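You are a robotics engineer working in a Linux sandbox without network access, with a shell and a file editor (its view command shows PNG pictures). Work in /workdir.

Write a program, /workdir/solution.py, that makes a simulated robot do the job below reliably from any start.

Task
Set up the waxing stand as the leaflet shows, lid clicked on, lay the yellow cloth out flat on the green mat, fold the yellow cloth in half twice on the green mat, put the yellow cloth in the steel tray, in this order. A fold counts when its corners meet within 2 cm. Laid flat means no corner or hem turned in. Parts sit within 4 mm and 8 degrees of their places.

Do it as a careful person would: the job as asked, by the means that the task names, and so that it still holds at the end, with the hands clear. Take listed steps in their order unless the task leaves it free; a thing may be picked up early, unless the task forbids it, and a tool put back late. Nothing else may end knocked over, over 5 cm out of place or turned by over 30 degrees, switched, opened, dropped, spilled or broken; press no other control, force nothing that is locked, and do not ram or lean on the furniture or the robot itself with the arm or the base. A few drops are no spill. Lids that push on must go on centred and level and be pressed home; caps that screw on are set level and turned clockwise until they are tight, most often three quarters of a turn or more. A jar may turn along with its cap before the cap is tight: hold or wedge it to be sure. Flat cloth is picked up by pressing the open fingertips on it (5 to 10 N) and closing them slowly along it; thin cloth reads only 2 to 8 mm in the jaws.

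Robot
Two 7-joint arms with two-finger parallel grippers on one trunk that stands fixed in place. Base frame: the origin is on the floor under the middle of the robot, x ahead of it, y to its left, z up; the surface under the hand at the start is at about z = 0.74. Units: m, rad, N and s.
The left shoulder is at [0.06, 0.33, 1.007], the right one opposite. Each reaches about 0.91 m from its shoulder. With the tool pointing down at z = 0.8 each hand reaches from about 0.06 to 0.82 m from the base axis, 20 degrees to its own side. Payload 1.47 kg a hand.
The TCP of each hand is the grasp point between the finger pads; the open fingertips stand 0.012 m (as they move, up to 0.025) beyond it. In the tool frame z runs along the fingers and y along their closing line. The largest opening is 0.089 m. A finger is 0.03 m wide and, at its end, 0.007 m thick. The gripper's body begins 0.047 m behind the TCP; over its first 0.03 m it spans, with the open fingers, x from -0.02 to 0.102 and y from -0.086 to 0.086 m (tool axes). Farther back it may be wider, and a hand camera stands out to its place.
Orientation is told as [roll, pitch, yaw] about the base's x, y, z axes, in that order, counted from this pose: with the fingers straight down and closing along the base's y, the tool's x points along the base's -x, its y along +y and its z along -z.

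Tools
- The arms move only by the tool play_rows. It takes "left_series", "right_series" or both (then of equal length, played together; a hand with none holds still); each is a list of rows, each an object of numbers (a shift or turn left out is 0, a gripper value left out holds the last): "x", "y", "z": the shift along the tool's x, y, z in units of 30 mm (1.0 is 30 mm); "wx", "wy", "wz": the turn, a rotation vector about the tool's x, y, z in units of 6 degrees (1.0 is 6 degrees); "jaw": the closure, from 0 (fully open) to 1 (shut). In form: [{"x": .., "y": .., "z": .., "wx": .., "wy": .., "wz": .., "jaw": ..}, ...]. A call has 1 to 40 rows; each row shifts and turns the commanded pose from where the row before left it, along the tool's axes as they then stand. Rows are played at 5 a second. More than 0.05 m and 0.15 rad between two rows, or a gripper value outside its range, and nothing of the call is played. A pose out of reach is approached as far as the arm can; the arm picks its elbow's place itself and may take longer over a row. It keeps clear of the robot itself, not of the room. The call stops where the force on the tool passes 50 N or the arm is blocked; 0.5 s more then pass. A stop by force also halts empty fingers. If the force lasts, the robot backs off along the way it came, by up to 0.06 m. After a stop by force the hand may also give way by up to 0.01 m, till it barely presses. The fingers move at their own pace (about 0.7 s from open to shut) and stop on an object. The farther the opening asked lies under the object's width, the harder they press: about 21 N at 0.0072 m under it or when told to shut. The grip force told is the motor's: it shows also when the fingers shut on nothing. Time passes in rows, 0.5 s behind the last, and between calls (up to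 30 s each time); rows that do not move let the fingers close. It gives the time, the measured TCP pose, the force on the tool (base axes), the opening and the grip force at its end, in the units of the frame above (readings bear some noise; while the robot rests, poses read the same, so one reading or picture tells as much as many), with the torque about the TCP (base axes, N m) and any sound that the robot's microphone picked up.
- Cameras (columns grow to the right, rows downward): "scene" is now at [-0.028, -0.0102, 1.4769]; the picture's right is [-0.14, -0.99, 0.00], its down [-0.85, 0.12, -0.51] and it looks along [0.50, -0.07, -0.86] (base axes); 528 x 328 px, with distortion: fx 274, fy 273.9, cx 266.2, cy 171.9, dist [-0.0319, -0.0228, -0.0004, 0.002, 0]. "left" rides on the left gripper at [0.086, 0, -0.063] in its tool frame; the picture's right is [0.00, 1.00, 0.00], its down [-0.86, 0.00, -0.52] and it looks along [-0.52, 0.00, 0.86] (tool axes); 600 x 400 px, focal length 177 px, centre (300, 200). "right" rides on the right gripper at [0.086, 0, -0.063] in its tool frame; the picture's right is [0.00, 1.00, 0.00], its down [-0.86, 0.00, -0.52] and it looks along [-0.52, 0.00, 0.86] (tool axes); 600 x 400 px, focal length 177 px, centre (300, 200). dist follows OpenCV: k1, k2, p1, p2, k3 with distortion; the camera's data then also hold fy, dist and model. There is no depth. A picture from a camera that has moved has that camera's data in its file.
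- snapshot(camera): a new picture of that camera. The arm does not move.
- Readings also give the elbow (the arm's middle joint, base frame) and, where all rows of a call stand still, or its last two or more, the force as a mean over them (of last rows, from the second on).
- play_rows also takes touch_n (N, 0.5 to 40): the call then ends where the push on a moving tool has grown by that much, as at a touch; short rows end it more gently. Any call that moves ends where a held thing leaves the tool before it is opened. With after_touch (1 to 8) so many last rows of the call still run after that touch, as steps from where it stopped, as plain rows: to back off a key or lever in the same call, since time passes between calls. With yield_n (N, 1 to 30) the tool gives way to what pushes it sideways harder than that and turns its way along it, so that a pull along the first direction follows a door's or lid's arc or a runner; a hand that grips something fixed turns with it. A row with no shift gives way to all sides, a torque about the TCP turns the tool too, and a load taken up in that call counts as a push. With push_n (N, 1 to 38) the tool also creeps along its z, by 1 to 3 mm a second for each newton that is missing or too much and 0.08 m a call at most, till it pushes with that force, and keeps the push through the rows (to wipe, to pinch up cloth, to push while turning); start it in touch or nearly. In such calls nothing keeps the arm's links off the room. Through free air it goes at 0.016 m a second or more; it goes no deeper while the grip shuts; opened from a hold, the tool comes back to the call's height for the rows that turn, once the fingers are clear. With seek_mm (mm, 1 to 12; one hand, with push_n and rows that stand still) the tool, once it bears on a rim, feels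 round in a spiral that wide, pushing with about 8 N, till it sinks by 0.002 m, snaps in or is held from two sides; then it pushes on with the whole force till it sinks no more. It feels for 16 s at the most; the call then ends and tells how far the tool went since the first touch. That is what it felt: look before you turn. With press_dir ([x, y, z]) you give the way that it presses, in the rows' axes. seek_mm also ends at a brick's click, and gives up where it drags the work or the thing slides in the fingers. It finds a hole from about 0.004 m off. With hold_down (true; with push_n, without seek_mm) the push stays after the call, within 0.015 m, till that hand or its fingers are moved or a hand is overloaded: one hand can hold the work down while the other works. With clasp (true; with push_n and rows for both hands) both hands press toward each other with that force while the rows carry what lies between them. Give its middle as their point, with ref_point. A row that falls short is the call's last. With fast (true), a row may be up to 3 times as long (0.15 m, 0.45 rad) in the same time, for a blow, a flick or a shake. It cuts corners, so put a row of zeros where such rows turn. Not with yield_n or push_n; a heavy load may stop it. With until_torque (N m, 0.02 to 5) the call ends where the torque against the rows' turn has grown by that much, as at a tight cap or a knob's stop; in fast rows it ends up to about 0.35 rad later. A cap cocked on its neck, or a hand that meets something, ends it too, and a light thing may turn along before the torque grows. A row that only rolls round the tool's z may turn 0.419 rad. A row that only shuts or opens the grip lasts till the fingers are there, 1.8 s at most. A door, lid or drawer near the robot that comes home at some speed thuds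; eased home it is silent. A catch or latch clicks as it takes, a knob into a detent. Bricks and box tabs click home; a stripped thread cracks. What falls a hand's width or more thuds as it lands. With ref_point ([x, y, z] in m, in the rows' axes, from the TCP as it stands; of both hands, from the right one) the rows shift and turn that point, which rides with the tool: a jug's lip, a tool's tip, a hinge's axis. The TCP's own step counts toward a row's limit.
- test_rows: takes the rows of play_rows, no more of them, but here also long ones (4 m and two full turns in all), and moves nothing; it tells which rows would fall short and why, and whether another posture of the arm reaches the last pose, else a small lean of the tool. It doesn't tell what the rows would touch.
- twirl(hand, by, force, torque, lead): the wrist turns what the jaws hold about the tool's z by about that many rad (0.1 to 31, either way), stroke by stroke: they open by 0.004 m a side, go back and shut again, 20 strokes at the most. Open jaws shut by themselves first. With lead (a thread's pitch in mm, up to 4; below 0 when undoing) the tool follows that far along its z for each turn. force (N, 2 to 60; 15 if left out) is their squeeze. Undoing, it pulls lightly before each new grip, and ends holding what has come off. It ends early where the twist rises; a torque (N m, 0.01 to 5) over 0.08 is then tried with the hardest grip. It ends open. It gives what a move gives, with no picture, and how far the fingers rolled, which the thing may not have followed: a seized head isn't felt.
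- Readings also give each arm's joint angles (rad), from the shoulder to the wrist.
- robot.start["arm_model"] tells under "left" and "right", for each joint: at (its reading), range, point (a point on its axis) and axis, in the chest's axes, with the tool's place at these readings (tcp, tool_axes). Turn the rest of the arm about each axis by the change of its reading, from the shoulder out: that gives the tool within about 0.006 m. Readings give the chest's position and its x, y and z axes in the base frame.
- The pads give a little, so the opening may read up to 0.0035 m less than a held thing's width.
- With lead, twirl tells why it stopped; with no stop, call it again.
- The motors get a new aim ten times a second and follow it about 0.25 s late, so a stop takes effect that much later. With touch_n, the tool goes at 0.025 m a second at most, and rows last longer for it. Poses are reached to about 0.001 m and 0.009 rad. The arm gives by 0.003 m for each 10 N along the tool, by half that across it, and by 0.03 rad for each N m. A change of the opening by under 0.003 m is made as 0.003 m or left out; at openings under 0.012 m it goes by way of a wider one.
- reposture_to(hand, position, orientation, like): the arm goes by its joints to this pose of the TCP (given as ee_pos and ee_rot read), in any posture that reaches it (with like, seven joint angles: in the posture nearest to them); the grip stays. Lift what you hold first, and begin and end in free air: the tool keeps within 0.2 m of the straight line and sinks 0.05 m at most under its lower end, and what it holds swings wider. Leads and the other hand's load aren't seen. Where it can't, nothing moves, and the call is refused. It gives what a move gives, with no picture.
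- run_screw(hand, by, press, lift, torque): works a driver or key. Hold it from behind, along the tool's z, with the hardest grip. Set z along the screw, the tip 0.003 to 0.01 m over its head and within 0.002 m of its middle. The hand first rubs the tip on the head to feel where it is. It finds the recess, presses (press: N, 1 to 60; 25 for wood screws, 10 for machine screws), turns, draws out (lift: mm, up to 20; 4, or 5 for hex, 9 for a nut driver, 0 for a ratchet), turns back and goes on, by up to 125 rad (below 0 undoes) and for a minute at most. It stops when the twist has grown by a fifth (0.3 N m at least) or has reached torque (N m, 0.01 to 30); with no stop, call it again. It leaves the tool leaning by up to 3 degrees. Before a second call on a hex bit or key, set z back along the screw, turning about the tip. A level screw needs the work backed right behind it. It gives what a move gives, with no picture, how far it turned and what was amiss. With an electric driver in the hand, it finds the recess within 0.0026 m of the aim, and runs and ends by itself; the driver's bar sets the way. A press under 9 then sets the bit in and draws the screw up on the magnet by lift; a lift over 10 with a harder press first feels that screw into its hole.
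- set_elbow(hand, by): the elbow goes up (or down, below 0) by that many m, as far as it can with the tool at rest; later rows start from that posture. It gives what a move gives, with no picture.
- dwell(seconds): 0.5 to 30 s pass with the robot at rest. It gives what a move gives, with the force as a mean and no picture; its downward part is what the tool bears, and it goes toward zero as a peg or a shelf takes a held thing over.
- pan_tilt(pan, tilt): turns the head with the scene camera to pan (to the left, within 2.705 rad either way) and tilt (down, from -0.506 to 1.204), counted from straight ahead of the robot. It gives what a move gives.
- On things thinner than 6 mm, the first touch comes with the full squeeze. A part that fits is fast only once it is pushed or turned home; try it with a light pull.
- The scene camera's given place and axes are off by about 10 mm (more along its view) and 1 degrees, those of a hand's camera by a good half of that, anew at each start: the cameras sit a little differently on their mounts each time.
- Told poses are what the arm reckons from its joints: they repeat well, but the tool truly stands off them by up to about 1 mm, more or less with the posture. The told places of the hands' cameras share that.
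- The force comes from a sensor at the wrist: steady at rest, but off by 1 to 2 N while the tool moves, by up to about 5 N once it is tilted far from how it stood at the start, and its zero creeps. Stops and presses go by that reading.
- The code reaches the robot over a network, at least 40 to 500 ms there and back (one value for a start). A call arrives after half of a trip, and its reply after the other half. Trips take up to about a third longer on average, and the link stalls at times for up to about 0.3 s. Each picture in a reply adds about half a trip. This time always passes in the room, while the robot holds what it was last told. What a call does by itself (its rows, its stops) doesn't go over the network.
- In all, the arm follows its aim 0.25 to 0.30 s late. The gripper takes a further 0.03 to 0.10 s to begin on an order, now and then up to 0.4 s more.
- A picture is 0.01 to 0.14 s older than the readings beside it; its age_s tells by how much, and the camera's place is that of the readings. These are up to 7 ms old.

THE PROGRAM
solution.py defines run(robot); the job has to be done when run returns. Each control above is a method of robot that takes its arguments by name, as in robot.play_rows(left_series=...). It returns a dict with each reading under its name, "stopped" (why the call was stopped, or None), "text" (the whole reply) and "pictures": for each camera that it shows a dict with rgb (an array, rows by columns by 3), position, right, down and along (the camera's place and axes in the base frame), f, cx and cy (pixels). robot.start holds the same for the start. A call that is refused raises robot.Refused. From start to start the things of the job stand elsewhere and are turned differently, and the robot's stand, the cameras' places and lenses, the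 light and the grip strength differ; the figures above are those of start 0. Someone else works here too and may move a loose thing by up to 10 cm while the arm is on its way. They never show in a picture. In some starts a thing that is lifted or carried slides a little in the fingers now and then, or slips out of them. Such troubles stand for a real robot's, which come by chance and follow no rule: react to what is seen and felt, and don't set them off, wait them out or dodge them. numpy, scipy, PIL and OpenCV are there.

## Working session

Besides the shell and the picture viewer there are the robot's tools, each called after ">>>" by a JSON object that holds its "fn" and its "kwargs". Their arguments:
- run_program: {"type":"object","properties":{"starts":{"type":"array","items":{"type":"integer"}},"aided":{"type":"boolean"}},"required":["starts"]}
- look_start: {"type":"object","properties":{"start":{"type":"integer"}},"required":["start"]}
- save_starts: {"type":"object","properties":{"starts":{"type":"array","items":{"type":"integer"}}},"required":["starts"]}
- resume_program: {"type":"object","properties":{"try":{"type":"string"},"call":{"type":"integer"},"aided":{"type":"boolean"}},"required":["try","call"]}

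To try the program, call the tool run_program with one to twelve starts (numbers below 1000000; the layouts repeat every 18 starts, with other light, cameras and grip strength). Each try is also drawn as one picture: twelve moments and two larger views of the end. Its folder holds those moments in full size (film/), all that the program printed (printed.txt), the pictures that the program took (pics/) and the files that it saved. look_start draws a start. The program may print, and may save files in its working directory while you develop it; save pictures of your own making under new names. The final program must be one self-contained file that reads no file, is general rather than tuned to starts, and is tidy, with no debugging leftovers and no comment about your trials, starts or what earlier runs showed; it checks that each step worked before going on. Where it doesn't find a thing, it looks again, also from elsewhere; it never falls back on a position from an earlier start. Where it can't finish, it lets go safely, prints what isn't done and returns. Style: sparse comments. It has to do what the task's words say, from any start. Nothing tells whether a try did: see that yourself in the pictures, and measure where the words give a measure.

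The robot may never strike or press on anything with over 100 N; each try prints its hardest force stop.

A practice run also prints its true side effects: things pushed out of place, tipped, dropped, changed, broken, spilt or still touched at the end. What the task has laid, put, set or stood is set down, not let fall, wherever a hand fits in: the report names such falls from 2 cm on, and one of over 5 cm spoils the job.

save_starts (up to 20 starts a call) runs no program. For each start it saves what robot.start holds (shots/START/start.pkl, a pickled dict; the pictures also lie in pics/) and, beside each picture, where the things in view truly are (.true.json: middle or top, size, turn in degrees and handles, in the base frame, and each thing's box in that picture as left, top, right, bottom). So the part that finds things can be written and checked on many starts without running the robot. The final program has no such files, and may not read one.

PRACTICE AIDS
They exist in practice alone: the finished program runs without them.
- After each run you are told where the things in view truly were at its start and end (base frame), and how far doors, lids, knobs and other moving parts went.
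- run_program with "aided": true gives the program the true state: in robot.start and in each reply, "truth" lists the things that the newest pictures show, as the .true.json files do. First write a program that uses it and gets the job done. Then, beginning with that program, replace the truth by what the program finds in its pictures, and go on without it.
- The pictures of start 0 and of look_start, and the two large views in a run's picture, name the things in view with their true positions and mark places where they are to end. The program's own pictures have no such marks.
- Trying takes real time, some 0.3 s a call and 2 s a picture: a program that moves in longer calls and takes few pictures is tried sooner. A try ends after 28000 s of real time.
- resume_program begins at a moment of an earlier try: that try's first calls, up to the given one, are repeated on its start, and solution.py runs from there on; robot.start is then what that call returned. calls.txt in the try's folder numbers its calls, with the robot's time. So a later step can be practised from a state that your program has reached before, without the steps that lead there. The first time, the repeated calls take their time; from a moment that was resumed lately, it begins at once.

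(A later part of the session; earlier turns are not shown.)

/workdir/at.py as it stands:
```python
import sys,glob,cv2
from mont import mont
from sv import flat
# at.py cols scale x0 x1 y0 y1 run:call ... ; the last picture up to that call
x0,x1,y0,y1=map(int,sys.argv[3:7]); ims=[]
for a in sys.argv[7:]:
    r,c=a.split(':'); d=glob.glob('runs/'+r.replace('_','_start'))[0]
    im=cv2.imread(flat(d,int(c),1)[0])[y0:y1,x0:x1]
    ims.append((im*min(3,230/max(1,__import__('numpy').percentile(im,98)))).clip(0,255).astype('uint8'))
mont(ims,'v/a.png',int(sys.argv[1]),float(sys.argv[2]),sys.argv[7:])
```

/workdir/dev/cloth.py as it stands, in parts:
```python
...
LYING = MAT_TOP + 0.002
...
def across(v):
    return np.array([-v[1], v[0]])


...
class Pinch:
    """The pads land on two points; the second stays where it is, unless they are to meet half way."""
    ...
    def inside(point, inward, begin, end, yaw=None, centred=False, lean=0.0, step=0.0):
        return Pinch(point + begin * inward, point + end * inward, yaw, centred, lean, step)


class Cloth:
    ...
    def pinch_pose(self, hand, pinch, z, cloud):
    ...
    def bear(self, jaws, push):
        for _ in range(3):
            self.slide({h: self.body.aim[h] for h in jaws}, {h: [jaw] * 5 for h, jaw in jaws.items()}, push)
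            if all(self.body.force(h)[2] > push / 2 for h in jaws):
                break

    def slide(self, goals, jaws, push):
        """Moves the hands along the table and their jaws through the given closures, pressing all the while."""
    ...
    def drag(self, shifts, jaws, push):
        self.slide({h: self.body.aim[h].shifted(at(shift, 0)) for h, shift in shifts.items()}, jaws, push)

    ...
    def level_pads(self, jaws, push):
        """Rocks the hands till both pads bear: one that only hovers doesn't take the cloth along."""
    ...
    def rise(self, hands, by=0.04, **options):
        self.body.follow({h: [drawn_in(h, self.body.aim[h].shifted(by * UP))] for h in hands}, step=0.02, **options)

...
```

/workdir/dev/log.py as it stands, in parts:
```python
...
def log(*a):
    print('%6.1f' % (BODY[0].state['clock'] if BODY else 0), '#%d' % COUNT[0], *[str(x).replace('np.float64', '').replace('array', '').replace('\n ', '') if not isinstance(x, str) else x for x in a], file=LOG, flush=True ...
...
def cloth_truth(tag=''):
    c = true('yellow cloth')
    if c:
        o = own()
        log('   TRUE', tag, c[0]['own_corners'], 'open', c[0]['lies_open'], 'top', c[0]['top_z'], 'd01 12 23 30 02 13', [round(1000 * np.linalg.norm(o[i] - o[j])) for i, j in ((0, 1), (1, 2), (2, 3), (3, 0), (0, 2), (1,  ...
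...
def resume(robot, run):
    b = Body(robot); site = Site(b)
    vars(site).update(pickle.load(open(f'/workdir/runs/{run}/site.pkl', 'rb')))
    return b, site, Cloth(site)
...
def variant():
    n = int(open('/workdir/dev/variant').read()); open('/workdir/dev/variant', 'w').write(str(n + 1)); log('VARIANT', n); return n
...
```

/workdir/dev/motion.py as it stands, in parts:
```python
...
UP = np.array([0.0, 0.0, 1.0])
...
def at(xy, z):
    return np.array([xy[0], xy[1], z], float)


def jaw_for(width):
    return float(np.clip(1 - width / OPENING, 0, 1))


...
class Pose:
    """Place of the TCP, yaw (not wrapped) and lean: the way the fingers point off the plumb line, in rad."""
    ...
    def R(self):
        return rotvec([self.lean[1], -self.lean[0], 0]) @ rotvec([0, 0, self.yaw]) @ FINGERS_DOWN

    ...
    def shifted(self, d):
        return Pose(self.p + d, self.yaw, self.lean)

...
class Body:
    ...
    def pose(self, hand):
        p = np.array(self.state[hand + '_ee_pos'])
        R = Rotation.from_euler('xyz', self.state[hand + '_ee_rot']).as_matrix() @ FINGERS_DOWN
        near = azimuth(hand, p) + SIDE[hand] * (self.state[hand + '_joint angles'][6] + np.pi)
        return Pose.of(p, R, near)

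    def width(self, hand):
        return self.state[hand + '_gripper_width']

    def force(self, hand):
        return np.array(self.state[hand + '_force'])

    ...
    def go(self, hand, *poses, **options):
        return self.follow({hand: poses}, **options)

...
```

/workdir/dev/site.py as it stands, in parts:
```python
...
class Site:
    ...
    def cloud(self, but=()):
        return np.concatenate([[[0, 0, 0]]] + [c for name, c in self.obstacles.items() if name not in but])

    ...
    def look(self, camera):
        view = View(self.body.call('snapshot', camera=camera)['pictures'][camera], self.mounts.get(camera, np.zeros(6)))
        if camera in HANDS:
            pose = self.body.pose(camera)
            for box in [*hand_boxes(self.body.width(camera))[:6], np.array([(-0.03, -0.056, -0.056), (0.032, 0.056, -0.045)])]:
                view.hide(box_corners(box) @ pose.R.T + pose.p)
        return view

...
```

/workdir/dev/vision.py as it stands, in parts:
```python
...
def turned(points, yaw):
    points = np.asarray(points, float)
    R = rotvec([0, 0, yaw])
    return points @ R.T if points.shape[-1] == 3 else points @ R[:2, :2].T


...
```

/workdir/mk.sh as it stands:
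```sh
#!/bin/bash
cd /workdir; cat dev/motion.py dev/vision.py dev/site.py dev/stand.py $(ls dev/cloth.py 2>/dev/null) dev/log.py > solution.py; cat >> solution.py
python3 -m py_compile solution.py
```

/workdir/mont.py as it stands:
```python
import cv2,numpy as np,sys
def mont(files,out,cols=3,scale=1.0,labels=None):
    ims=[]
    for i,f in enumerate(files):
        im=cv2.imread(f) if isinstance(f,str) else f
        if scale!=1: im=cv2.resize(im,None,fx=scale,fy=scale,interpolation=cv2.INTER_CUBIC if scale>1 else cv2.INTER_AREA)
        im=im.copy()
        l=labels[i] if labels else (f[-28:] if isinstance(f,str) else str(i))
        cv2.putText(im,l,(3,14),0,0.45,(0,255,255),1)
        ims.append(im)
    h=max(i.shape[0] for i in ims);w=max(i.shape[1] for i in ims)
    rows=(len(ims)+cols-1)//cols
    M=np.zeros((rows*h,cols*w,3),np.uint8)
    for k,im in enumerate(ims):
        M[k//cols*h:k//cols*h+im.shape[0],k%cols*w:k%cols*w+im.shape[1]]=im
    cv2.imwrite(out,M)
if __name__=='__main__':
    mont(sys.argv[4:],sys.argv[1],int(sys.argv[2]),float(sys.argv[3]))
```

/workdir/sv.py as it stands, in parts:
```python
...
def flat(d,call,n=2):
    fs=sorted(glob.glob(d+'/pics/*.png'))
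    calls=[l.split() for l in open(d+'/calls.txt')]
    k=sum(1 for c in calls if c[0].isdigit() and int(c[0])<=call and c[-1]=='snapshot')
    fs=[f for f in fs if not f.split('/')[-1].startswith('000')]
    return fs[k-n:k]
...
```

```bash
cd /workdir; cat > dev/run_x.py <<'E'
@guarded
def run(robot):
    v=variant()%7
    b,site,c=resume(robot,'072_start4')
    h='left'; w=b.width(h); j=jaw_for(0.04); a=b.aim[h]
    jaws=np.linspace(j,1,9)[1:]; push=7; goal=a
    if v==1: jaws=np.repeat(np.linspace(j,1,12)[1:],3)
    if v==2: push=12; c.bear({h:j},push)
    if v==3: push=3.5; c.bear({h:j},push)
    if v==4: goal=Pose(a.p,a.yaw+0.35,a.lean)
    if v==5: goal=a.shifted(0.012*a.R[:,0])
    if v==6: goal=a.shifted(-0.012*a.R[:,0])
    t=b.state['clock']
    c.slide({h:goal},{h:jaws},push)
    log('RES',v,'t',round(b.state['clock']-t,1),b.width(h),b.force(h)); site.look(h)
    c.rise([h],0.012,jaw=1,rest=2); log('RES lifted',b.width(h)); site.look(h); cloth_truth()
E
./mk.sh < dev/run_x.py; echo 0 > dev/variant; sed -n 55,62p runs/072_start4/calls.txt
```

```text
55 105.4 s set_elbow
56 105.5 s snapshot
57 107.8 s play_rows
58 109.0 s play_rows
59 111.0 s play_rows
60 115.3 s play_rows
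61 116.2 s play_rows
62 117.6 s play_rows
```

>>> {"fn": "resume_program", "kwargs": {"try": "072_start4", "call": 59, "aided": true}}

```text
start 4: the program ran to its end; ended at 117 s after 4 calls; force stops 0; side effects: wax cloth is still touched; picture: runs/073_start4/film.png
truly, at the start (base frame, m): wax pot middle [0.55, 0.23, 0.769], turned -114.0 degrees; felt dauber middle [0.403, 0.469, 0.777], turned 83.0 degrees; billet rest middle [0.614, 0.436, 0.767], turned 129.0 degrees; billet rest middle [0.428, 0.322, 0.767], turned 110.0 degrees; sample billet middle [0.57, 0.336, 0.752], turned -4.0 degrees; pot lid middle [0.431, 0.243, 0.748], turned -30.0 degrees; yellow cloth middle [0.407, -0.399, 0.763], its own corners [[0.386, -0.362, 0.745], [0.343, -0.481, 0.774], [0.407, -0.423, 0.774], [0.521, -0.317, 0.741]], 28% lying open; green mat top [0.435, -0.055, 0.743], turned -90.0 degrees; steel tray middle [0.377, -0.396, 0.752], turned -95.0 degrees; leaflet middle [0.807, 0.193, 0.873], turned -91.0 degrees
truly, at the end (base frame, m): wax pot middle [0.55, 0.23, 0.769], turned -114.0 degrees; felt dauber middle [0.403, 0.469, 0.777], turned 83.0 degrees; sample billet middle [0.57, 0.336, 0.752], turned -4.0 degrees; yellow cloth middle [0.437, -0.27, 0.767], its own corners [[0.429, -0.205, 0.76], [0.473, -0.089, 0.744], [0.481, -0.195, 0.744], [0.489, -0.378, 0.799]], 39% lying open; green mat top [0.435, -0.055, 0.743], turned -90.0 degrees; wax tray top [0.377, -0.396, 0.744], turned -95.0 degrees; steel tray middle [0.377, -0.396, 0.752], turned -95.0 degrees
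```

>>> {"fn": "resume_program", "kwargs": {"try": "072_start4", "call": 59, "aided": true}}

```text
start 4: the program ran to its end; ended at 122 s after 4 calls; force stops 0; side effects: wax cloth is still touched; picture: runs/074_start4/film.png
truly, at the start (base frame, m): wax pot middle [0.55, 0.23, 0.769], turned -114.0 degrees; felt dauber middle [0.403, 0.469, 0.777], turned 83.0 degrees; billet rest middle [0.614, 0.436, 0.767], turned 129.0 degrees; billet rest middle [0.428, 0.322, 0.767], turned 110.0 degrees; sample billet middle [0.57, 0.336, 0.752], turned -4.0 degrees; pot lid middle [0.431, 0.243, 0.748], turned -30.0 degrees; yellow cloth middle [0.407, -0.399, 0.763], its own corners [[0.386, -0.362, 0.745], [0.343, -0.481, 0.774], [0.407, -0.423, 0.774], [0.521, -0.317, 0.741]], 28% lying open; green mat top [0.435, -0.055, 0.743], turned -90.0 degrees; steel tray middle [0.377, -0.396, 0.752], turned -95.0 degrees; leaflet middle [0.807, 0.193, 0.873], turned -91.0 degrees
truly, at the end (base frame, m): wax pot middle [0.55, 0.23, 0.769], turned -114.0 degrees; felt dauber middle [0.403, 0.469, 0.777], turned 83.0 degrees; sample billet middle [0.57, 0.336, 0.752], turned -4.0 degrees; yellow cloth middle [0.437, -0.27, 0.767], its own corners [[0.429, -0.204, 0.76], [0.469, -0.088, 0.744], [0.48, -0.195, 0.744], [0.489, -0.378, 0.8]], 39% lying open; green mat top [0.435, -0.055, 0.743], turned -90.0 degrees; wax tray top [0.377, -0.396, 0.744], turned -95.0 degrees; steel tray middle [0.377, -0.396, 0.752], turned -95.0 degrees
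```

>>> {"fn": "resume_program", "kwargs": {"try": "072_start4", "call": 59, "aided": true}}

```text
start 4: the program ran to its end; ended at 123 s after 5 calls; force stops 0; side effects: wax cloth is still touched; picture: runs/075_start4/film.png
truly, at the start (base frame, m): wax pot middle [0.55, 0.23, 0.769], turned -114.0 degrees; felt dauber middle [0.403, 0.469, 0.777], turned 83.0 degrees; billet rest middle [0.614, 0.436, 0.767], turned 129.0 degrees; billet rest middle [0.428, 0.322, 0.767], turned 110.0 degrees; sample billet middle [0.57, 0.336, 0.752], turned -4.0 degrees; pot lid middle [0.431, 0.243, 0.748], turned -30.0 degrees; yellow cloth middle [0.407, -0.399, 0.763], its own corners [[0.386, -0.362, 0.745], [0.343, -0.481, 0.774], [0.407, -0.423, 0.774], [0.521, -0.317, 0.741]], 28% lying open; green mat top [0.435, -0.055, 0.743], turned -90.0 degrees; steel tray middle [0.377, -0.396, 0.752], turned -95.0 degrees; leaflet middle [0.807, 0.193, 0.873], turned -91.0 degrees
truly, at the end (base frame, m): wax pot middle [0.55, 0.23, 0.769], turned -114.0 degrees; felt dauber middle [0.403, 0.469, 0.777], turned 83.0 degrees; sample billet middle [0.57, 0.336, 0.752], turned -4.0 degrees; yellow cloth middle [0.437, -0.269, 0.768], its own corners [[0.43, -0.203, 0.76], [0.469, -0.093, 0.755], [0.481, -0.194, 0.744], [0.489, -0.378, 0.8]], 38% lying open; green mat top [0.435, -0.055, 0.743], turned -90.0 degrees; wax tray top [0.377, -0.396, 0.744], turned -95.0 degrees; steel tray middle [0.377, -0.396, 0.752], turned -95.0 degrees
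```

>>> {"fn": "resume_program", "kwargs": {"try": "072_start4", "call": 59, "aided": true}}

```text
start 4: the program ran to its end; ended at 119 s after 5 calls; force stops 0; side effects: wax cloth is still touched; picture: runs/076_start4/film.png
truly, at the start (base frame, m): wax pot middle [0.55, 0.23, 0.769], turned -114.0 degrees; felt dauber middle [0.403, 0.469, 0.777], turned 83.0 degrees; billet rest middle [0.614, 0.436, 0.767], turned 129.0 degrees; billet rest middle [0.428, 0.322, 0.767], turned 110.0 degrees; sample billet middle [0.57, 0.336, 0.752], turned -4.0 degrees; pot lid middle [0.431, 0.243, 0.748], turned -30.0 degrees; yellow cloth middle [0.407, -0.399, 0.763], its own corners [[0.386, -0.362, 0.745], [0.343, -0.481, 0.774], [0.407, -0.423, 0.774], [0.521, -0.317, 0.741]], 28% lying open; green mat top [0.435, -0.055, 0.743], turned -90.0 degrees; steel tray middle [0.377, -0.396, 0.752], turned -95.0 degrees; leaflet middle [0.807, 0.193, 0.873], turned -91.0 degrees
truly, at the end (base frame, m): wax pot middle [0.55, 0.23, 0.769], turned -114.0 degrees; felt dauber middle [0.403, 0.469, 0.777], turned 83.0 degrees; sample billet middle [0.57, 0.336, 0.752], turned -4.0 degrees; yellow cloth middle [0.436, -0.27, 0.768], its own corners [[0.427, -0.204, 0.76], [0.463, -0.091, 0.744], [0.48, -0.194, 0.745], [0.489, -0.378, 0.8]], 39% lying open; green mat top [0.435, -0.055, 0.743], turned -90.0 degrees; wax tray top [0.377, -0.396, 0.744], turned -95.0 degrees; steel tray middle [0.377, -0.396, 0.752], turned -95.0 degrees
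```

>>> {"fn": "resume_program", "kwargs": {"try": "072_start4", "call": 59, "aided": true}}

```text
start 4: the program ran to its end; ended at 115 s after 4 calls; force stops 0; side effects: wax cloth is still touched; picture: runs/077_start4/film.png
truly, at the start (base frame, m): wax pot middle [0.55, 0.23, 0.769], turned -114.0 degrees; felt dauber middle [0.403, 0.469, 0.777], turned 83.0 degrees; billet rest middle [0.614, 0.436, 0.767], turned 129.0 degrees; billet rest middle [0.428, 0.322, 0.767], turned 110.0 degrees; sample billet middle [0.57, 0.336, 0.752], turned -4.0 degrees; pot lid middle [0.431, 0.243, 0.748], turned -30.0 degrees; yellow cloth middle [0.407, -0.399, 0.763], its own corners [[0.386, -0.362, 0.745], [0.343, -0.481, 0.774], [0.407, -0.423, 0.774], [0.521, -0.317, 0.741]], 28% lying open; green mat top [0.435, -0.055, 0.743], turned -90.0 degrees; steel tray middle [0.377, -0.396, 0.752], turned -95.0 degrees; leaflet middle [0.807, 0.193, 0.873], turned -91.0 degrees
truly, at the end (base frame, m): wax pot middle [0.55, 0.23, 0.769], turned -114.0 degrees; felt dauber middle [0.403, 0.469, 0.777], turned 83.0 degrees; yellow cloth middle [0.438, -0.27, 0.768], its own corners [[0.432, -0.203, 0.759], [0.461, -0.09, 0.745], [0.48, -0.194, 0.744], [0.489, -0.378, 0.8]], 39% lying open; green mat top [0.435, -0.055, 0.743], turned -90.0 degrees; wax tray top [0.377, -0.396, 0.744], turned -95.0 degrees; steel tray middle [0.377, -0.396, 0.752], turned -95.0 degrees
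```

>>> {"fn": "resume_program", "kwargs": {"try": "072_start4", "call": 59, "aided": true}}

```text
start 4: the program ran to its end; ended at 115 s after 4 calls; force stops 0; side effects: wax cloth is still touched; picture: runs/078_start4/film.png
truly, at the start (base frame, m): wax pot middle [0.55, 0.23, 0.769], turned -114.0 degrees; felt dauber middle [0.403, 0.469, 0.777], turned 83.0 degrees; billet rest middle [0.614, 0.436, 0.767], turned 129.0 degrees; billet rest middle [0.428, 0.322, 0.767], turned 110.0 degrees; sample billet middle [0.57, 0.336, 0.752], turned -4.0 degrees; pot lid middle [0.431, 0.243, 0.748], turned -30.0 degrees; yellow cloth middle [0.407, -0.399, 0.763], its own corners [[0.386, -0.362, 0.745], [0.343, -0.481, 0.774], [0.407, -0.423, 0.774], [0.521, -0.317, 0.741]], 28% lying open; green mat top [0.435, -0.055, 0.743], turned -90.0 degrees; steel tray middle [0.377, -0.396, 0.752], turned -95.0 degrees; leaflet middle [0.807, 0.193, 0.873], turned -91.0 degrees
truly, at the end (base frame, m): wax pot middle [0.55, 0.23, 0.769], turned -114.0 degrees; felt dauber middle [0.403, 0.469, 0.777], turned 83.0 degrees; sample billet middle [0.57, 0.336, 0.752], turned -4.0 degrees; yellow cloth middle [0.437, -0.267, 0.769], its own corners [[0.428, -0.2, 0.759], [0.475, -0.082, 0.744], [0.48, -0.194, 0.745], [0.489, -0.378, 0.801]], 39% lying open; green mat top [0.435, -0.055, 0.743], turned -90.0 degrees; wax tray top [0.377, -0.396, 0.744], turned -95.0 degrees; steel tray middle [0.377, -0.396, 0.752], turned -95.0 degrees
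```

>>> {"fn": "resume_program", "kwargs": {"try": "072_start4", "call": 59, "aided": true}}

```text
start 4: the program ran to its end; ended at 115 s after 4 calls; force stops 0; side effects: wax cloth is still touched; picture: runs/079_start4/film.png
truly, at the start (base frame, m): wax pot middle [0.55, 0.23, 0.769], turned -114.0 degrees; felt dauber middle [0.403, 0.469, 0.777], turned 83.0 degrees; billet rest middle [0.614, 0.436, 0.767], turned 129.0 degrees; billet rest middle [0.428, 0.322, 0.767], turned 110.0 degrees; sample billet middle [0.57, 0.336, 0.752], turned -4.0 degrees; pot lid middle [0.431, 0.243, 0.748], turned -30.0 degrees; yellow cloth middle [0.407, -0.399, 0.763], its own corners [[0.386, -0.362, 0.745], [0.343, -0.481, 0.774], [0.407, -0.423, 0.774], [0.521, -0.317, 0.741]], 28% lying open; green mat top [0.435, -0.055, 0.743], turned -90.0 degrees; steel tray middle [0.377, -0.396, 0.752], turned -95.0 degrees; leaflet middle [0.807, 0.193, 0.873], turned -91.0 degrees
truly, at the end (base frame, m): wax pot middle [0.55, 0.23, 0.769], turned -114.0 degrees; felt dauber middle [0.403, 0.469, 0.777], turned 83.0 degrees; yellow cloth middle [0.437, -0.271, 0.768], its own corners [[0.429, -0.207, 0.762], [0.465, -0.105, 0.765], [0.481, -0.195, 0.745], [0.489, -0.379, 0.799]], 38% lying open; green mat top [0.435, -0.055, 0.743], turned -90.0 degrees; wax tray top [0.377, -0.396, 0.744], turned -95.0 degrees; steel tray middle [0.377, -0.396, 0.752], turned -95.0 degrees
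```

```bash
cd /workdir; for d in $(ls -d runs/* | tail -7); do echo $d; grep -E "RES|CRASH|TRUE" $d/log.txt | cut -c1-150; done
```

```text
runs/073_start4
 115.2 #1 RES 0 t 4.2 0.0 [0.1 0.  6.9]
 116.3 #3 RES lifted 0.0
 116.3 #4    TRUE  [[0.429, -0.205, 0.76], [0.473, -0.089, 0.744], [0.481, -0.195, 0.744], [0.489, -0.378, 0.799]] open 0.39 top 0.831 d01 12 23 30 02
runs/074_start4
 120.9 #1 RES 1 t 9.9 0.0 [-0.3  0.2  7.8]
 122.0 #3 RES lifted 0.0
 122.0 #4    TRUE  [[0.429, -0.204, 0.76], [0.469, -0.088, 0.744], [0.48, -0.195, 0.744], [0.489, -0.378, 0.8]] open 0.39 top 0.831 d01 12 23 30 02 13
runs/075_start4
 121.9 #2 RES 2 t 8.9 0.0052 [-2.3  1.3 12.7]
 123.2 #4 RES lifted 0.0016
 123.2 #5    TRUE  [[0.43, -0.203, 0.76], [0.469, -0.093, 0.755], [0.481, -0.194, 0.744], [0.489, -0.378, 0.8]] open 0.38 top 0.831 d01 12 23 30 02 13
runs/076_start4
 117.5 #2 RES 3 t 4.5 0.0008 [ 0.6 -0.2  3.4]
 118.8 #4 RES lifted 0.0008
 118.8 #5    TRUE  [[0.427, -0.204, 0.76], [0.463, -0.091, 0.744], [0.48, -0.194, 0.745], [0.489, -0.378, 0.8]] open 0.39 top 0.831 d01 12 23 30 02 13
runs/077_start4
 113.7 #1 RES 4 t 2.7 0.0013 [-1.1  0.6  7.7]
 115.0 #3 RES lifted 0.0013
 115.0 #4    TRUE  [[0.432, -0.203, 0.759], [0.461, -0.09, 0.745], [0.48, -0.194, 0.744], [0.489, -0.378, 0.8]] open 0.39 top 0.831 d01 12 23 30 02 13
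runs/078_start4
 113.7 #1 RES 5 t 2.7 0.0013 [-2.1 -3.3  7.4]
 115.0 #3 RES lifted 0.0013
 115.0 #4    TRUE  [[0.428, -0.2, 0.759], [0.475, -0.082, 0.744], [0.48, -0.194, 0.745], [0.489, -0.378, 0.801]] open 0.39 top 0.831 d01 12 23 30 02 1
runs/079_start4
 113.7 #1 RES 6 t 2.7 0.0016 [-2.   4.8  9. ]
 115.0 #3 RES lifted 0.0016
 115.0 #4    TRUE  [[0.429, -0.207, 0.762], [0.465, -0.105, 0.765], [0.481, -0.195, 0.745], [0.489, -0.379, 0.799]] open 0.38 top 0.831 d01 12 23 30 0
```

```bash
cd /workdir; python3 at.py 4 2.6 215 385 150 320 073_4:2 074_4:2 075_4:3 076_4:3 077_4:2 078_4:2 079_4:2 079_4:4; cat runs/073_start4/calls.txt | tail -5; ls runs/073_start4/pics
```

```text
59 111.0 s play_rows
60 115.2 s play_rows
61 115.3 s snapshot
62 116.3 s play_rows
63 116.4 s snapshot
079_left.json
079_left.png
081_left.json
081_left.pngTraceback (most recent call last):
  File "/workdir/at.py", line 8, in <module>
    im=cv2.imread(flat(d,int(c),1)[0])[y0:y1,x0:x1]
                  ~~~~~~~~~~~~~~~~^^^
IndexError: list index out of range
```

View /workdir/v/a.png

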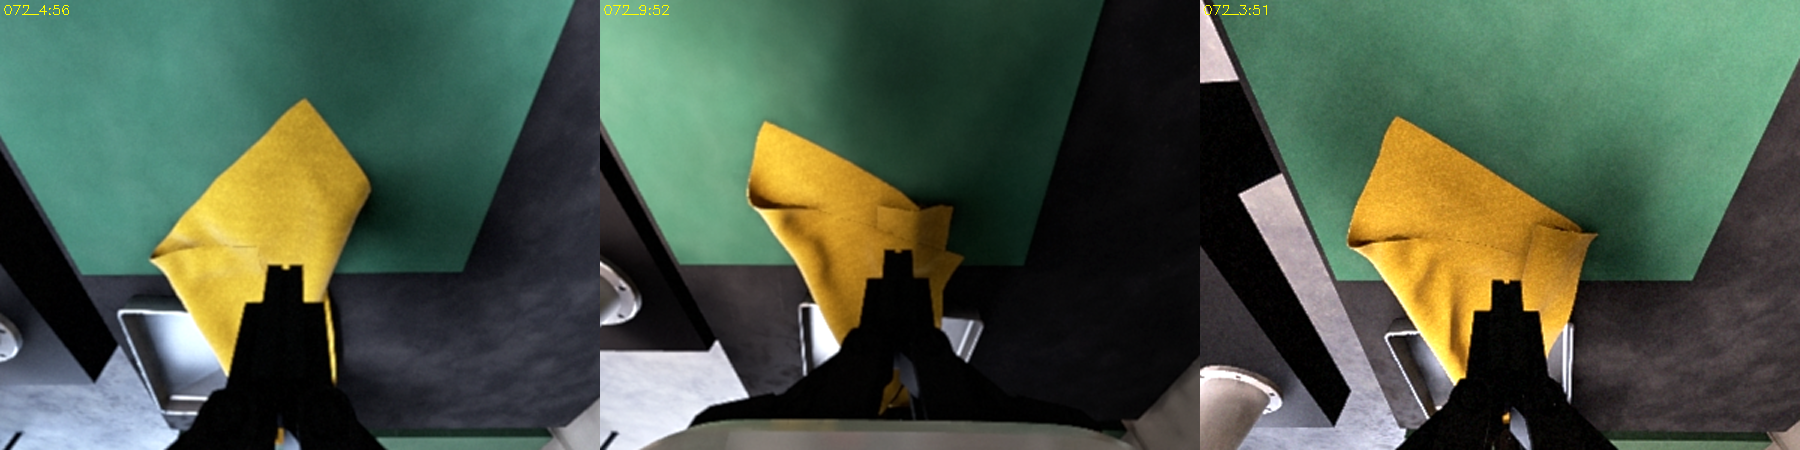

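```bash
cd /workdir; cat > pp.py <<'E'
import sys,glob,cv2,numpy as np
from mont import mont
# pp.py cols scale x0 x1 y0 y1 run:index ... ; index into the run's own pictures (':' = all)
x0,x1,y0,y1=map(int,sys.argv[3:7]); ims=[];names=[]
for a in sys.argv[7:]:
    r,c=a.split(':'); d=glob.glob('runs/'+(r.replace('_','_start') if '_' in r else r+'_*'))[0]
    fs=sorted(f for f in glob.glob(d+'/pics/*.png') if not f.split('/')[-1].startswith('000'))
    for i in ([int(k) for k in c.split(',')] if c else range(len(fs))):
        im=cv2.imread(fs[i])[y0:y1,x0:x1]
        ims.append((im*min(3,230/max(1,np.percentile(im,98)))).clip(0,255).astype('uint8')); names.append(f'{r}:{i}')
mont(ims,'v/a.png',int(sys.argv[1]),float(sys.argv[2]),names)
E
python3 pp.py 4 2.4 215 385 150 320 073:0 074:0 075:0 076:0 077:0 078:0 079:0 079:1
```

```text
(no output)
```

View /workdir/v/a.png

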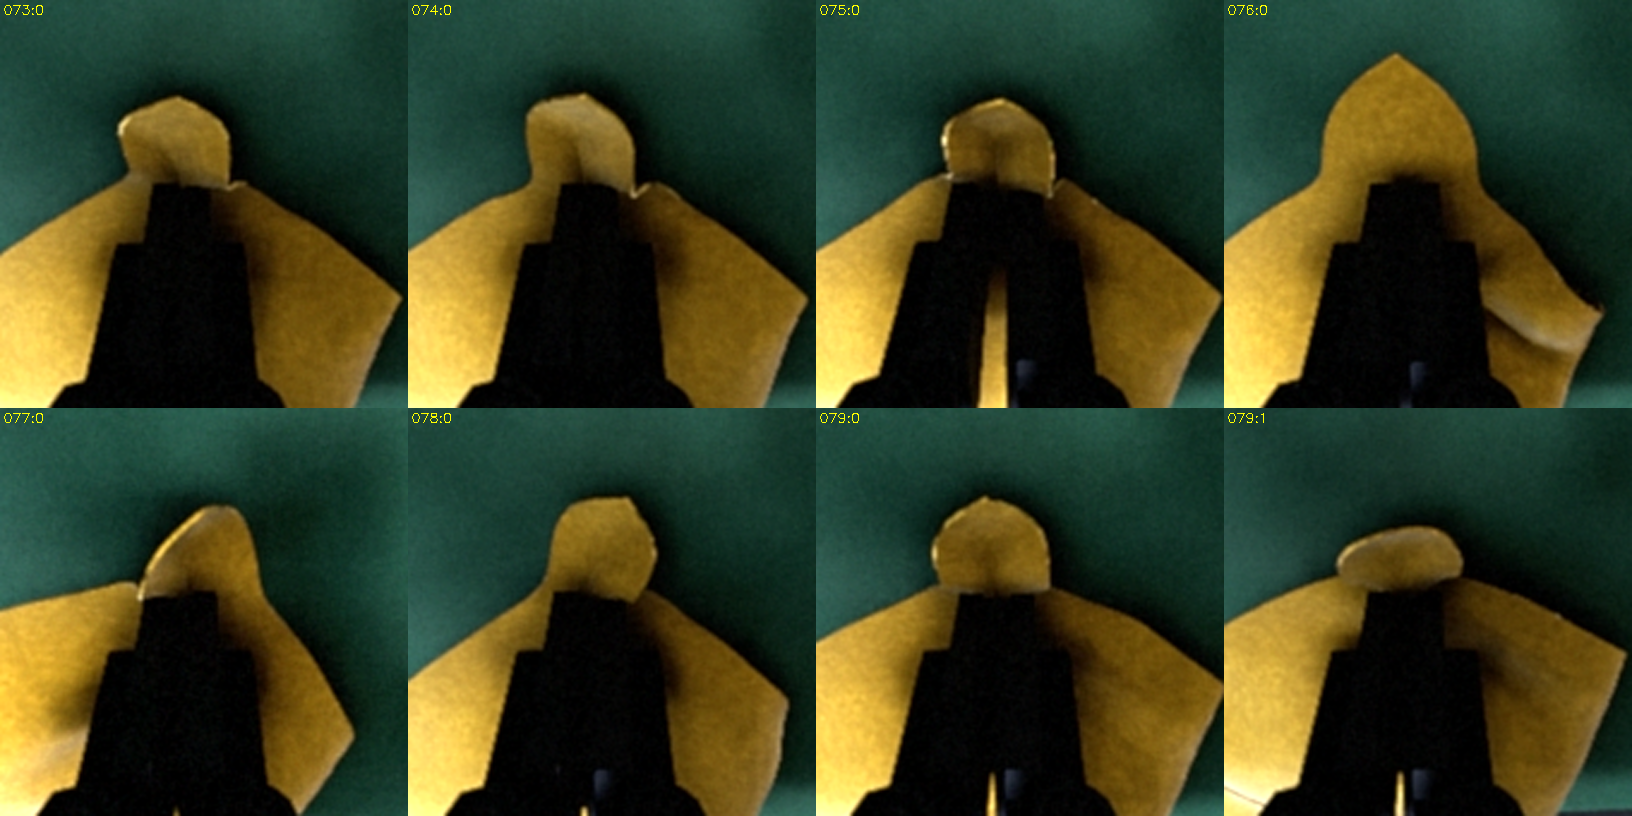

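```bash
cd /workdir; cat > dev/run_x.py <<'E'
@guarded
def run(robot):
    v=variant()%8
    b,site,c=resume(robot,'072_start4')
    h='left'; j=jaw_for(0.04); a=b.aim[h]; inward=-a.R[:2,0]; tip=a.p[:2]-0.042*inward
    jaws=np.linspace(j,1,9)[1:]; push=7; goal=None
    def again(p):
        c.rise([h],0.015); pose=c.pinch_pose(h,p,LYING+0.004,site.cloud()); j=jaw_for(p.width)
        b.go(h,pose.shifted(0.012*UP),jaw=j,rest=3); b.go(h,pose,rest=1); c.bear({h:j},7); c.level_pads({h:j},7)
        return np.linspace(j,1,int(p.width/0.005)+1)[1:]
    if v==0: push=10; c.bear({h:j},push); goal=b.aim[h].shifted(at(0.012*inward,0))
    if v==1: jaws=[1,1,1]
    if v==2: jaws=again(Pinch.inside(tip+0.042*inward,across(inward),-0.03,0.03,centred=True))
    if v==3: jaws=again(Pinch.inside(tip+0.025*inward,across(inward),-0.042,0.042,centred=True))
    if v==4:
        e=turned(inward,0.785); jaws=again(Pinch.inside(tip+0.014*turned(inward,-0.785),e,0.016,0.056,centred=True))
    if v==5: jaws=again(Pinch.inside(tip,inward,0.014,0.052,centred=True))
    if v==6: c.drag({h:0.02*inward},{h:[j]*4},7)
    if v==7: jaws=[jaw_for(w/1000) for w in (33,26,19,26,33,40,33,26,19,12,19,26,19,12,6,0)]
    c.slide({h:goal or b.aim[h]},{h:jaws},push)
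    log('RES',v,b.width(h),b.force(h)); site.look(h)
    c.rise([h],0.012,jaw=1,rest=2);c.rise([h],0.03); log('RES lifted',b.width(h)); site.look(h); cloth_truth()
E
./mk.sh < dev/run_x.py; echo 0 > dev/variant
```

```text
(no output)
```

>>> {"fn": "resume_program", "kwargs": {"try": "072_start4", "call": 59}}

```text
start 4: the program ran to its end; ended at 118 s after 6 calls; force stops 0; side effects: wax cloth is still touched; picture: runs/080_start4/film.png
truly, at the start (base frame, m): wax pot middle [0.55, 0.23, 0.769], turned -114.0 degrees; felt dauber middle [0.403, 0.469, 0.777], turned 83.0 degrees; billet rest middle [0.614, 0.436, 0.767], turned 129.0 degrees; billet rest middle [0.428, 0.322, 0.767], turned 110.0 degrees; sample billet middle [0.57, 0.336, 0.752], turned -4.0 degrees; pot lid middle [0.431, 0.243, 0.748], turned -30.0 degrees; yellow cloth middle [0.407, -0.399, 0.763], its own corners [[0.386, -0.362, 0.745], [0.343, -0.481, 0.774], [0.407, -0.423, 0.774], [0.521, -0.317, 0.741]], 28% lying open; green mat top [0.435, -0.055, 0.743], turned -90.0 degrees; steel tray middle [0.377, -0.396, 0.752], turned -95.0 degrees; leaflet middle [0.807, 0.193, 0.873], turned -91.0 degrees
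truly, at the end (base frame, m): wax pot middle [0.55, 0.23, 0.769], turned -114.0 degrees; felt dauber middle [0.403, 0.469, 0.777], turned 83.0 degrees; sample billet middle [0.57, 0.336, 0.752], turned -4.0 degrees; yellow cloth middle [0.437, -0.271, 0.767], its own corners [[0.428, -0.206, 0.761], [0.476, -0.094, 0.744], [0.481, -0.195, 0.744], [0.489, -0.379, 0.799]], 39% lying open; green mat top [0.435, -0.055, 0.743], turned -90.0 degrees; wax tray top [0.377, -0.396, 0.744], turned -95.0 degrees; steel tray middle [0.377, -0.396, 0.752], turned -95.0 degrees
```

>>> {"fn": "resume_program", "kwargs": {"try": "072_start4", "call": 59}}

```text
start 4: the program ran to its end; ended at 116 s after 5 calls; force stops 0; side effects: wax cloth is still touched; picture: runs/081_start4/film.png
truly, at the start (base frame, m): wax pot middle [0.55, 0.23, 0.769], turned -114.0 degrees; felt dauber middle [0.403, 0.469, 0.777], turned 83.0 degrees; billet rest middle [0.614, 0.436, 0.767], turned 129.0 degrees; billet rest middle [0.428, 0.322, 0.767], turned 110.0 degrees; sample billet middle [0.57, 0.336, 0.752], turned -4.0 degrees; pot lid middle [0.431, 0.243, 0.748], turned -30.0 degrees; yellow cloth middle [0.407, -0.399, 0.763], its own corners [[0.386, -0.362, 0.745], [0.343, -0.481, 0.774], [0.407, -0.423, 0.774], [0.521, -0.317, 0.741]], 28% lying open; green mat top [0.435, -0.055, 0.743], turned -90.0 degrees; steel tray middle [0.377, -0.396, 0.752], turned -95.0 degrees; leaflet middle [0.807, 0.193, 0.873], turned -91.0 degrees
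truly, at the end (base frame, m): wax pot middle [0.55, 0.23, 0.769], turned -114.0 degrees; felt dauber middle [0.403, 0.469, 0.777], turned 83.0 degrees; sample billet middle [0.57, 0.336, 0.752], turned -4.0 degrees; yellow cloth middle [0.437, -0.27, 0.769], its own corners [[0.429, -0.205, 0.759], [0.468, -0.091, 0.77], [0.481, -0.194, 0.745], [0.489, -0.378, 0.8]], 38% lying open; green mat top [0.435, -0.055, 0.743], turned -90.0 degrees; wax tray top [0.377, -0.396, 0.744], turned -95.0 degrees; steel tray middle [0.377, -0.396, 0.752], turned -95.0 degrees
```

>>> {"fn": "resume_program", "kwargs": {"try": "072_start4", "call": 59}}

```text
start 4: the program ran to its end; ended at 130 s after 11 calls; force stops 0; side effects: wax cloth is still touched; picture: runs/082_start4/film.png
truly, at the start (base frame, m): wax pot middle [0.55, 0.23, 0.769], turned -114.0 degrees; felt dauber middle [0.403, 0.469, 0.777], turned 83.0 degrees; billet rest middle [0.614, 0.436, 0.767], turned 129.0 degrees; billet rest middle [0.428, 0.322, 0.767], turned 110.0 degrees; sample billet middle [0.57, 0.336, 0.752], turned -4.0 degrees; pot lid middle [0.431, 0.243, 0.748], turned -30.0 degrees; yellow cloth middle [0.407, -0.399, 0.763], its own corners [[0.386, -0.362, 0.745], [0.343, -0.481, 0.774], [0.407, -0.423, 0.774], [0.521, -0.317, 0.741]], 28% lying open; green mat top [0.435, -0.055, 0.743], turned -90.0 degrees; steel tray middle [0.377, -0.396, 0.752], turned -95.0 degrees; leaflet middle [0.807, 0.193, 0.873], turned -91.0 degrees
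truly, at the end (base frame, m): wax pot middle [0.55, 0.23, 0.769], turned -114.0 degrees; felt dauber middle [0.403, 0.469, 0.777], turned 83.0 degrees; sample billet middle [0.57, 0.336, 0.752], turned -4.0 degrees; yellow cloth middle [0.442, -0.268, 0.772], its own corners [[0.441, -0.201, 0.765], [0.472, -0.098, 0.805], [0.481, -0.194, 0.746], [0.489, -0.378, 0.8]], 34% lying open; green mat top [0.435, -0.055, 0.743], turned -90.0 degrees; wax tray top [0.377, -0.396, 0.744], turned -95.0 degrees; steel tray middle [0.377, -0.396, 0.752], turned -95.0 degrees
```

>>> {"fn": "resume_program", "kwargs": {"try": "072_start4", "call": 59}}

```text
start 4: the program ran to its end; ended at 131 s after 11 calls; force stops 0; side effects: wax cloth is still touched; picture: runs/083_start4/film.png
truly, at the start (base frame, m): wax pot middle [0.55, 0.23, 0.769], turned -114.0 degrees; felt dauber middle [0.403, 0.469, 0.777], turned 83.0 degrees; billet rest middle [0.614, 0.436, 0.767], turned 129.0 degrees; billet rest middle [0.428, 0.322, 0.767], turned 110.0 degrees; sample billet middle [0.57, 0.336, 0.752], turned -4.0 degrees; pot lid middle [0.431, 0.243, 0.748], turned -30.0 degrees; yellow cloth middle [0.407, -0.399, 0.763], its own corners [[0.386, -0.362, 0.745], [0.343, -0.481, 0.774], [0.407, -0.423, 0.774], [0.521, -0.317, 0.741]], 28% lying open; green mat top [0.435, -0.055, 0.743], turned -90.0 degrees; steel tray middle [0.377, -0.396, 0.752], turned -95.0 degrees; leaflet middle [0.807, 0.193, 0.873], turned -91.0 degrees
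truly, at the end (base frame, m): wax pot middle [0.55, 0.23, 0.769], turned -114.0 degrees; felt dauber middle [0.403, 0.469, 0.777], turned 83.0 degrees; sample billet middle [0.57, 0.336, 0.752], turned -4.0 degrees; yellow cloth middle [0.441, -0.269, 0.773], its own corners [[0.443, -0.204, 0.764], [0.467, -0.105, 0.806], [0.481, -0.193, 0.745], [0.489, -0.378, 0.8]], 33% lying open; green mat top [0.435, -0.055, 0.743], turned -90.0 degrees; wax tray top [0.377, -0.396, 0.744], turned -95.0 degrees; steel tray middle [0.377, -0.396, 0.752], turned -95.0 degrees
```

>>> {"fn": "resume_program", "kwargs": {"try": "072_start4", "call": 59}}

```text
start 4: the program ran to its end; ended at 126 s after 11 calls; force stops 0; side effects: wax cloth is still touched; picture: runs/084_start4/film.png
truly, at the start (base frame, m): wax pot middle [0.55, 0.23, 0.769], turned -114.0 degrees; felt dauber middle [0.403, 0.469, 0.777], turned 83.0 degrees; billet rest middle [0.614, 0.436, 0.767], turned 129.0 degrees; billet rest middle [0.428, 0.322, 0.767], turned 110.0 degrees; sample billet middle [0.57, 0.336, 0.752], turned -4.0 degrees; pot lid middle [0.431, 0.243, 0.748], turned -30.0 degrees; yellow cloth middle [0.407, -0.399, 0.763], its own corners [[0.386, -0.362, 0.745], [0.343, -0.481, 0.774], [0.407, -0.423, 0.774], [0.521, -0.317, 0.741]], 28% lying open; green mat top [0.435, -0.055, 0.743], turned -90.0 degrees; steel tray middle [0.377, -0.396, 0.752], turned -95.0 degrees; leaflet middle [0.807, 0.193, 0.873], turned -91.0 degrees
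truly, at the end (base frame, m): wax pot middle [0.55, 0.23, 0.769], turned -114.0 degrees; felt dauber middle [0.403, 0.469, 0.777], turned 83.0 degrees; sample billet middle [0.57, 0.336, 0.752], turned -4.0 degrees; yellow cloth middle [0.438, -0.269, 0.77], its own corners [[0.43, -0.201, 0.76], [0.487, -0.107, 0.757], [0.481, -0.194, 0.745], [0.489, -0.378, 0.8]], 38% lying open; green mat top [0.435, -0.055, 0.743], turned -90.0 degrees; wax tray top [0.377, -0.396, 0.744], turned -95.0 degrees; steel tray middle [0.377, -0.396, 0.752], turned -95.0 degrees; leaflet middle [0.807, 0.193, 0.873], turned -91.0 degrees
```

>>> {"fn": "resume_program", "kwargs": {"try": "072_start4", "call": 59}}

```text
start 4: the program ran to its end; ended at 125 s after 10 calls; force stops 0; side effects: wax cloth is still touched; picture: runs/085_start4/film.png
truly, at the start (base frame, m): wax pot middle [0.55, 0.23, 0.769], turned -114.0 degrees; felt dauber middle [0.403, 0.469, 0.777], turned 83.0 degrees; billet rest middle [0.614, 0.436, 0.767], turned 129.0 degrees; billet rest middle [0.428, 0.322, 0.767], turned 110.0 degrees; sample billet middle [0.57, 0.336, 0.752], turned -4.0 degrees; pot lid middle [0.431, 0.243, 0.748], turned -30.0 degrees; yellow cloth middle [0.407, -0.399, 0.763], its own corners [[0.386, -0.362, 0.745], [0.343, -0.481, 0.774], [0.407, -0.423, 0.774], [0.521, -0.317, 0.741]], 28% lying open; green mat top [0.435, -0.055, 0.743], turned -90.0 degrees; steel tray middle [0.377, -0.396, 0.752], turned -95.0 degrees; leaflet middle [0.807, 0.193, 0.873], turned -91.0 degrees
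truly, at the end (base frame, m): wax pot middle [0.55, 0.23, 0.769], turned -114.0 degrees; felt dauber middle [0.403, 0.469, 0.777], turned 83.0 degrees; sample billet middle [0.57, 0.336, 0.752], turned -4.0 degrees; yellow cloth middle [0.439, -0.268, 0.771], its own corners [[0.431, -0.199, 0.763], [0.467, -0.111, 0.767], [0.48, -0.194, 0.745], [0.489, -0.378, 0.8]], 38% lying open; green mat top [0.435, -0.055, 0.743], turned -90.0 degrees; wax tray top [0.377, -0.396, 0.744], turned -95.0 degrees; steel tray middle [0.377, -0.396, 0.752], turned -95.0 degrees
```

>>> {"fn": "resume_program", "kwargs": {"try": "072_start4", "call": 59}}

```text
start 4: the program ran to its end; ended at 119 s after 6 calls; force stops 0; side effects: wax cloth is still touched; picture: runs/086_start4/film.png
truly, at the start (base frame, m): wax pot middle [0.55, 0.23, 0.769], turned -114.0 degrees; felt dauber middle [0.403, 0.469, 0.777], turned 83.0 degrees; billet rest middle [0.614, 0.436, 0.767], turned 129.0 degrees; billet rest middle [0.428, 0.322, 0.767], turned 110.0 degrees; sample billet middle [0.57, 0.336, 0.752], turned -4.0 degrees; pot lid middle [0.431, 0.243, 0.748], turned -30.0 degrees; yellow cloth middle [0.407, -0.399, 0.763], its own corners [[0.386, -0.362, 0.745], [0.343, -0.481, 0.774], [0.407, -0.423, 0.774], [0.521, -0.317, 0.741]], 28% lying open; green mat top [0.435, -0.055, 0.743], turned -90.0 degrees; steel tray middle [0.377, -0.396, 0.752], turned -95.0 degrees; leaflet middle [0.807, 0.193, 0.873], turned -91.0 degrees
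truly, at the end (base frame, m): wax pot middle [0.55, 0.23, 0.769], turned -114.0 degrees; felt dauber middle [0.403, 0.469, 0.777], turned 83.0 degrees; sample billet middle [0.57, 0.336, 0.752], turned -4.0 degrees; yellow cloth middle [0.436, -0.273, 0.767], its own corners [[0.427, -0.208, 0.759], [0.453, -0.106, 0.744], [0.48, -0.196, 0.745], [0.489, -0.379, 0.798]], 38% lying open; green mat top [0.435, -0.055, 0.743], turned -90.0 degrees; wax tray top [0.377, -0.396, 0.744], turned -95.0 degrees; steel tray middle [0.377, -0.396, 0.752], turned -95.0 degrees
```

>>> {"fn": "resume_program", "kwargs": {"try": "072_start4", "call": 59}}

```text
start 4: the program ran to its end; ended at 121 s after 5 calls; force stops 0; side effects: wax cloth is still touched; picture: runs/087_start4/film.png
truly, at the start (base frame, m): wax pot middle [0.55, 0.23, 0.769], turned -114.0 degrees; felt dauber middle [0.403, 0.469, 0.777], turned 83.0 degrees; billet rest middle [0.614, 0.436, 0.767], turned 129.0 degrees; billet rest middle [0.428, 0.322, 0.767], turned 110.0 degrees; sample billet middle [0.57, 0.336, 0.752], turned -4.0 degrees; pot lid middle [0.431, 0.243, 0.748], turned -30.0 degrees; yellow cloth middle [0.407, -0.399, 0.763], its own corners [[0.386, -0.362, 0.745], [0.343, -0.481, 0.774], [0.407, -0.423, 0.774], [0.521, -0.317, 0.741]], 28% lying open; green mat top [0.435, -0.055, 0.743], turned -90.0 degrees; steel tray middle [0.377, -0.396, 0.752], turned -95.0 degrees; leaflet middle [0.807, 0.193, 0.873], turned -91.0 degrees
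truly, at the end (base frame, m): wax pot middle [0.55, 0.23, 0.769], turned -114.0 degrees; felt dauber middle [0.403, 0.469, 0.777], turned 83.0 degrees; sample billet middle [0.57, 0.336, 0.752], turned -4.0 degrees; yellow cloth middle [0.437, -0.27, 0.769], its own corners [[0.427, -0.205, 0.759], [0.473, -0.092, 0.766], [0.481, -0.194, 0.745], [0.489, -0.378, 0.8]], 39% lying open; green mat top [0.435, -0.055, 0.743], turned -90.0 degrees; wax tray top [0.377, -0.396, 0.744], turned -95.0 degrees; steel tray middle [0.377, -0.396, 0.752], turned -95.0 degrees
```

```bash
cd /workdir; for d in $(ls -d runs/* | tail -8); do echo $d $(grep -E "RES|CRASH" $d/log.txt | cut -c1-150); done; python3 pp.py 8 1.3 215 385 150 320 080:0 081:0 082:0 083:0 084:0 085:0 086:0 087:0 080:1 081:1 082:1 083:1 084:1 085:1 086:1 087:1
```

```text
runs/080_start4 115.7 #2 RES 0 0.0 [-2.7 6.2 11.1] 117.7 #5 RES lifted 0.0
runs/081_start4 113.8 #1 RES 1 0.0013 [-1.1 0.4 6. ] 116.2 #4 RES lifted 0.0013
runs/082_start4 127.3 #7 RES 2 0.0068 [ 0.1 -0.1 6.7] 129.7 #10 RES lifted 0.0021
runs/083_start4 128.3 #7 RES 3 0.0083 [-4.1 1.3 7.1] 131.2 #10 RES lifted 0.0023
runs/084_start4 123.5 #7 RES 4 0.0021 [-0.2 -0.8 7.5] 125.9 #10 RES lifted 0.0016
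runs/085_start4 122.9 #6 RES 5 0.0021 [-0.5 1.6 6.6] 125.2 #9 RES lifted 0.0021
runs/086_start4 117.1 #2 RES 6 0.0 [-1.2 0.7 7.3] 119.1 #5 RES lifted 0.0
runs/087_start4 118.5 #1 RES 7 0.0008 [-0.6 -1. 6.7] 121.0 #4 RES lifted 0.0005
```

View /workdir/v/a.png

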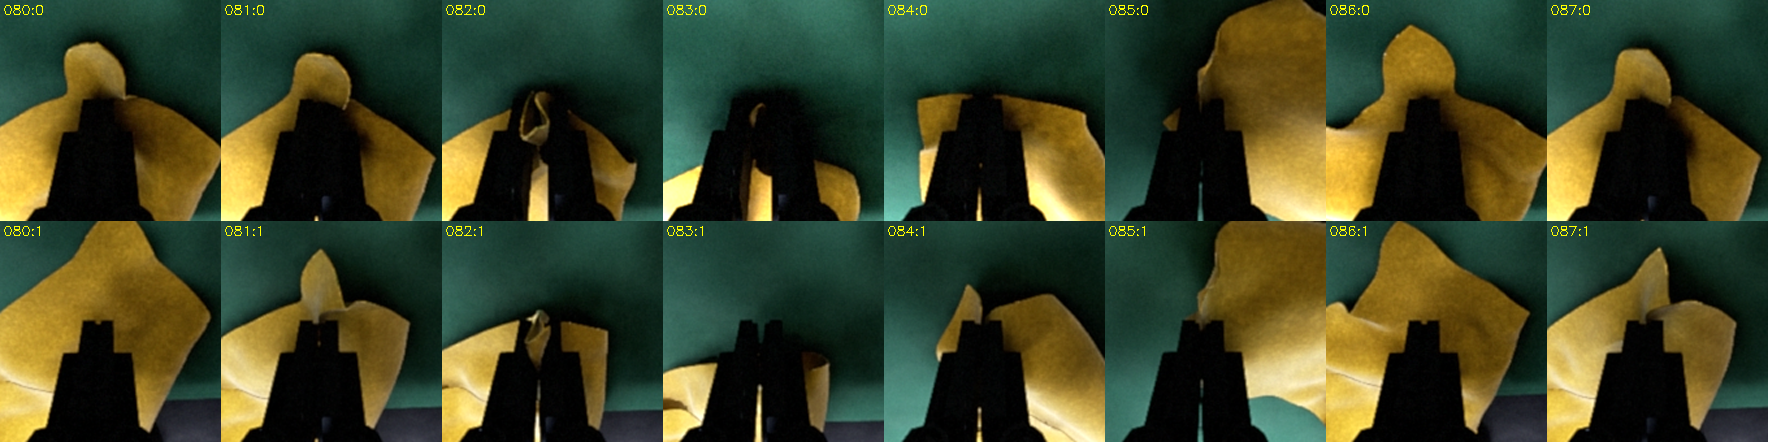

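```bash
cd /workdir; for s in 1 17 13 10 3 4; do echo $s $(grep STAGE runs/072_start$s/log.txt | sed -E 's/^ *[0-9.]+ (#[0-9]+) STAGE ([a-z]+).*open ([0-9.]+).*/\1 \2 \3/'); done; python3 sv.py 4 1.0 072_1:109 072_1:136 072_10:173 072_10:203 072_3:191 072_3:222 072_4:154 072_4:185
```

```text
1 #109 rough 0.7 #136 spread 0.98
17 #86 rough 0.74 #111 spread 0.97 #138 spread 0.93
13 #108 rough 0.65 #148 spread 0.94 #169 spread 0.94
10 #88 rough 0.46 #173 rough 0.7 #199 spread 0.96
3 #117 rough 0.42 #191 rough 0.69 #218 spread 0.86 #242 spread 0.8
4 151.2 #82 STAGE slipped the cloth slipped out of the fingers #154 rough 0.61 #183 spread 0.87 #210 spread 0.89
```

```bash
cd /workdir; python3 sv.py 5 0.85 072_1:109 072_10:173 072_3:191 072_4:154 072_13:108 072_1:136 072_10:199 072_3:218 072_4:183 072_13:148
```

```text
(no output)
```

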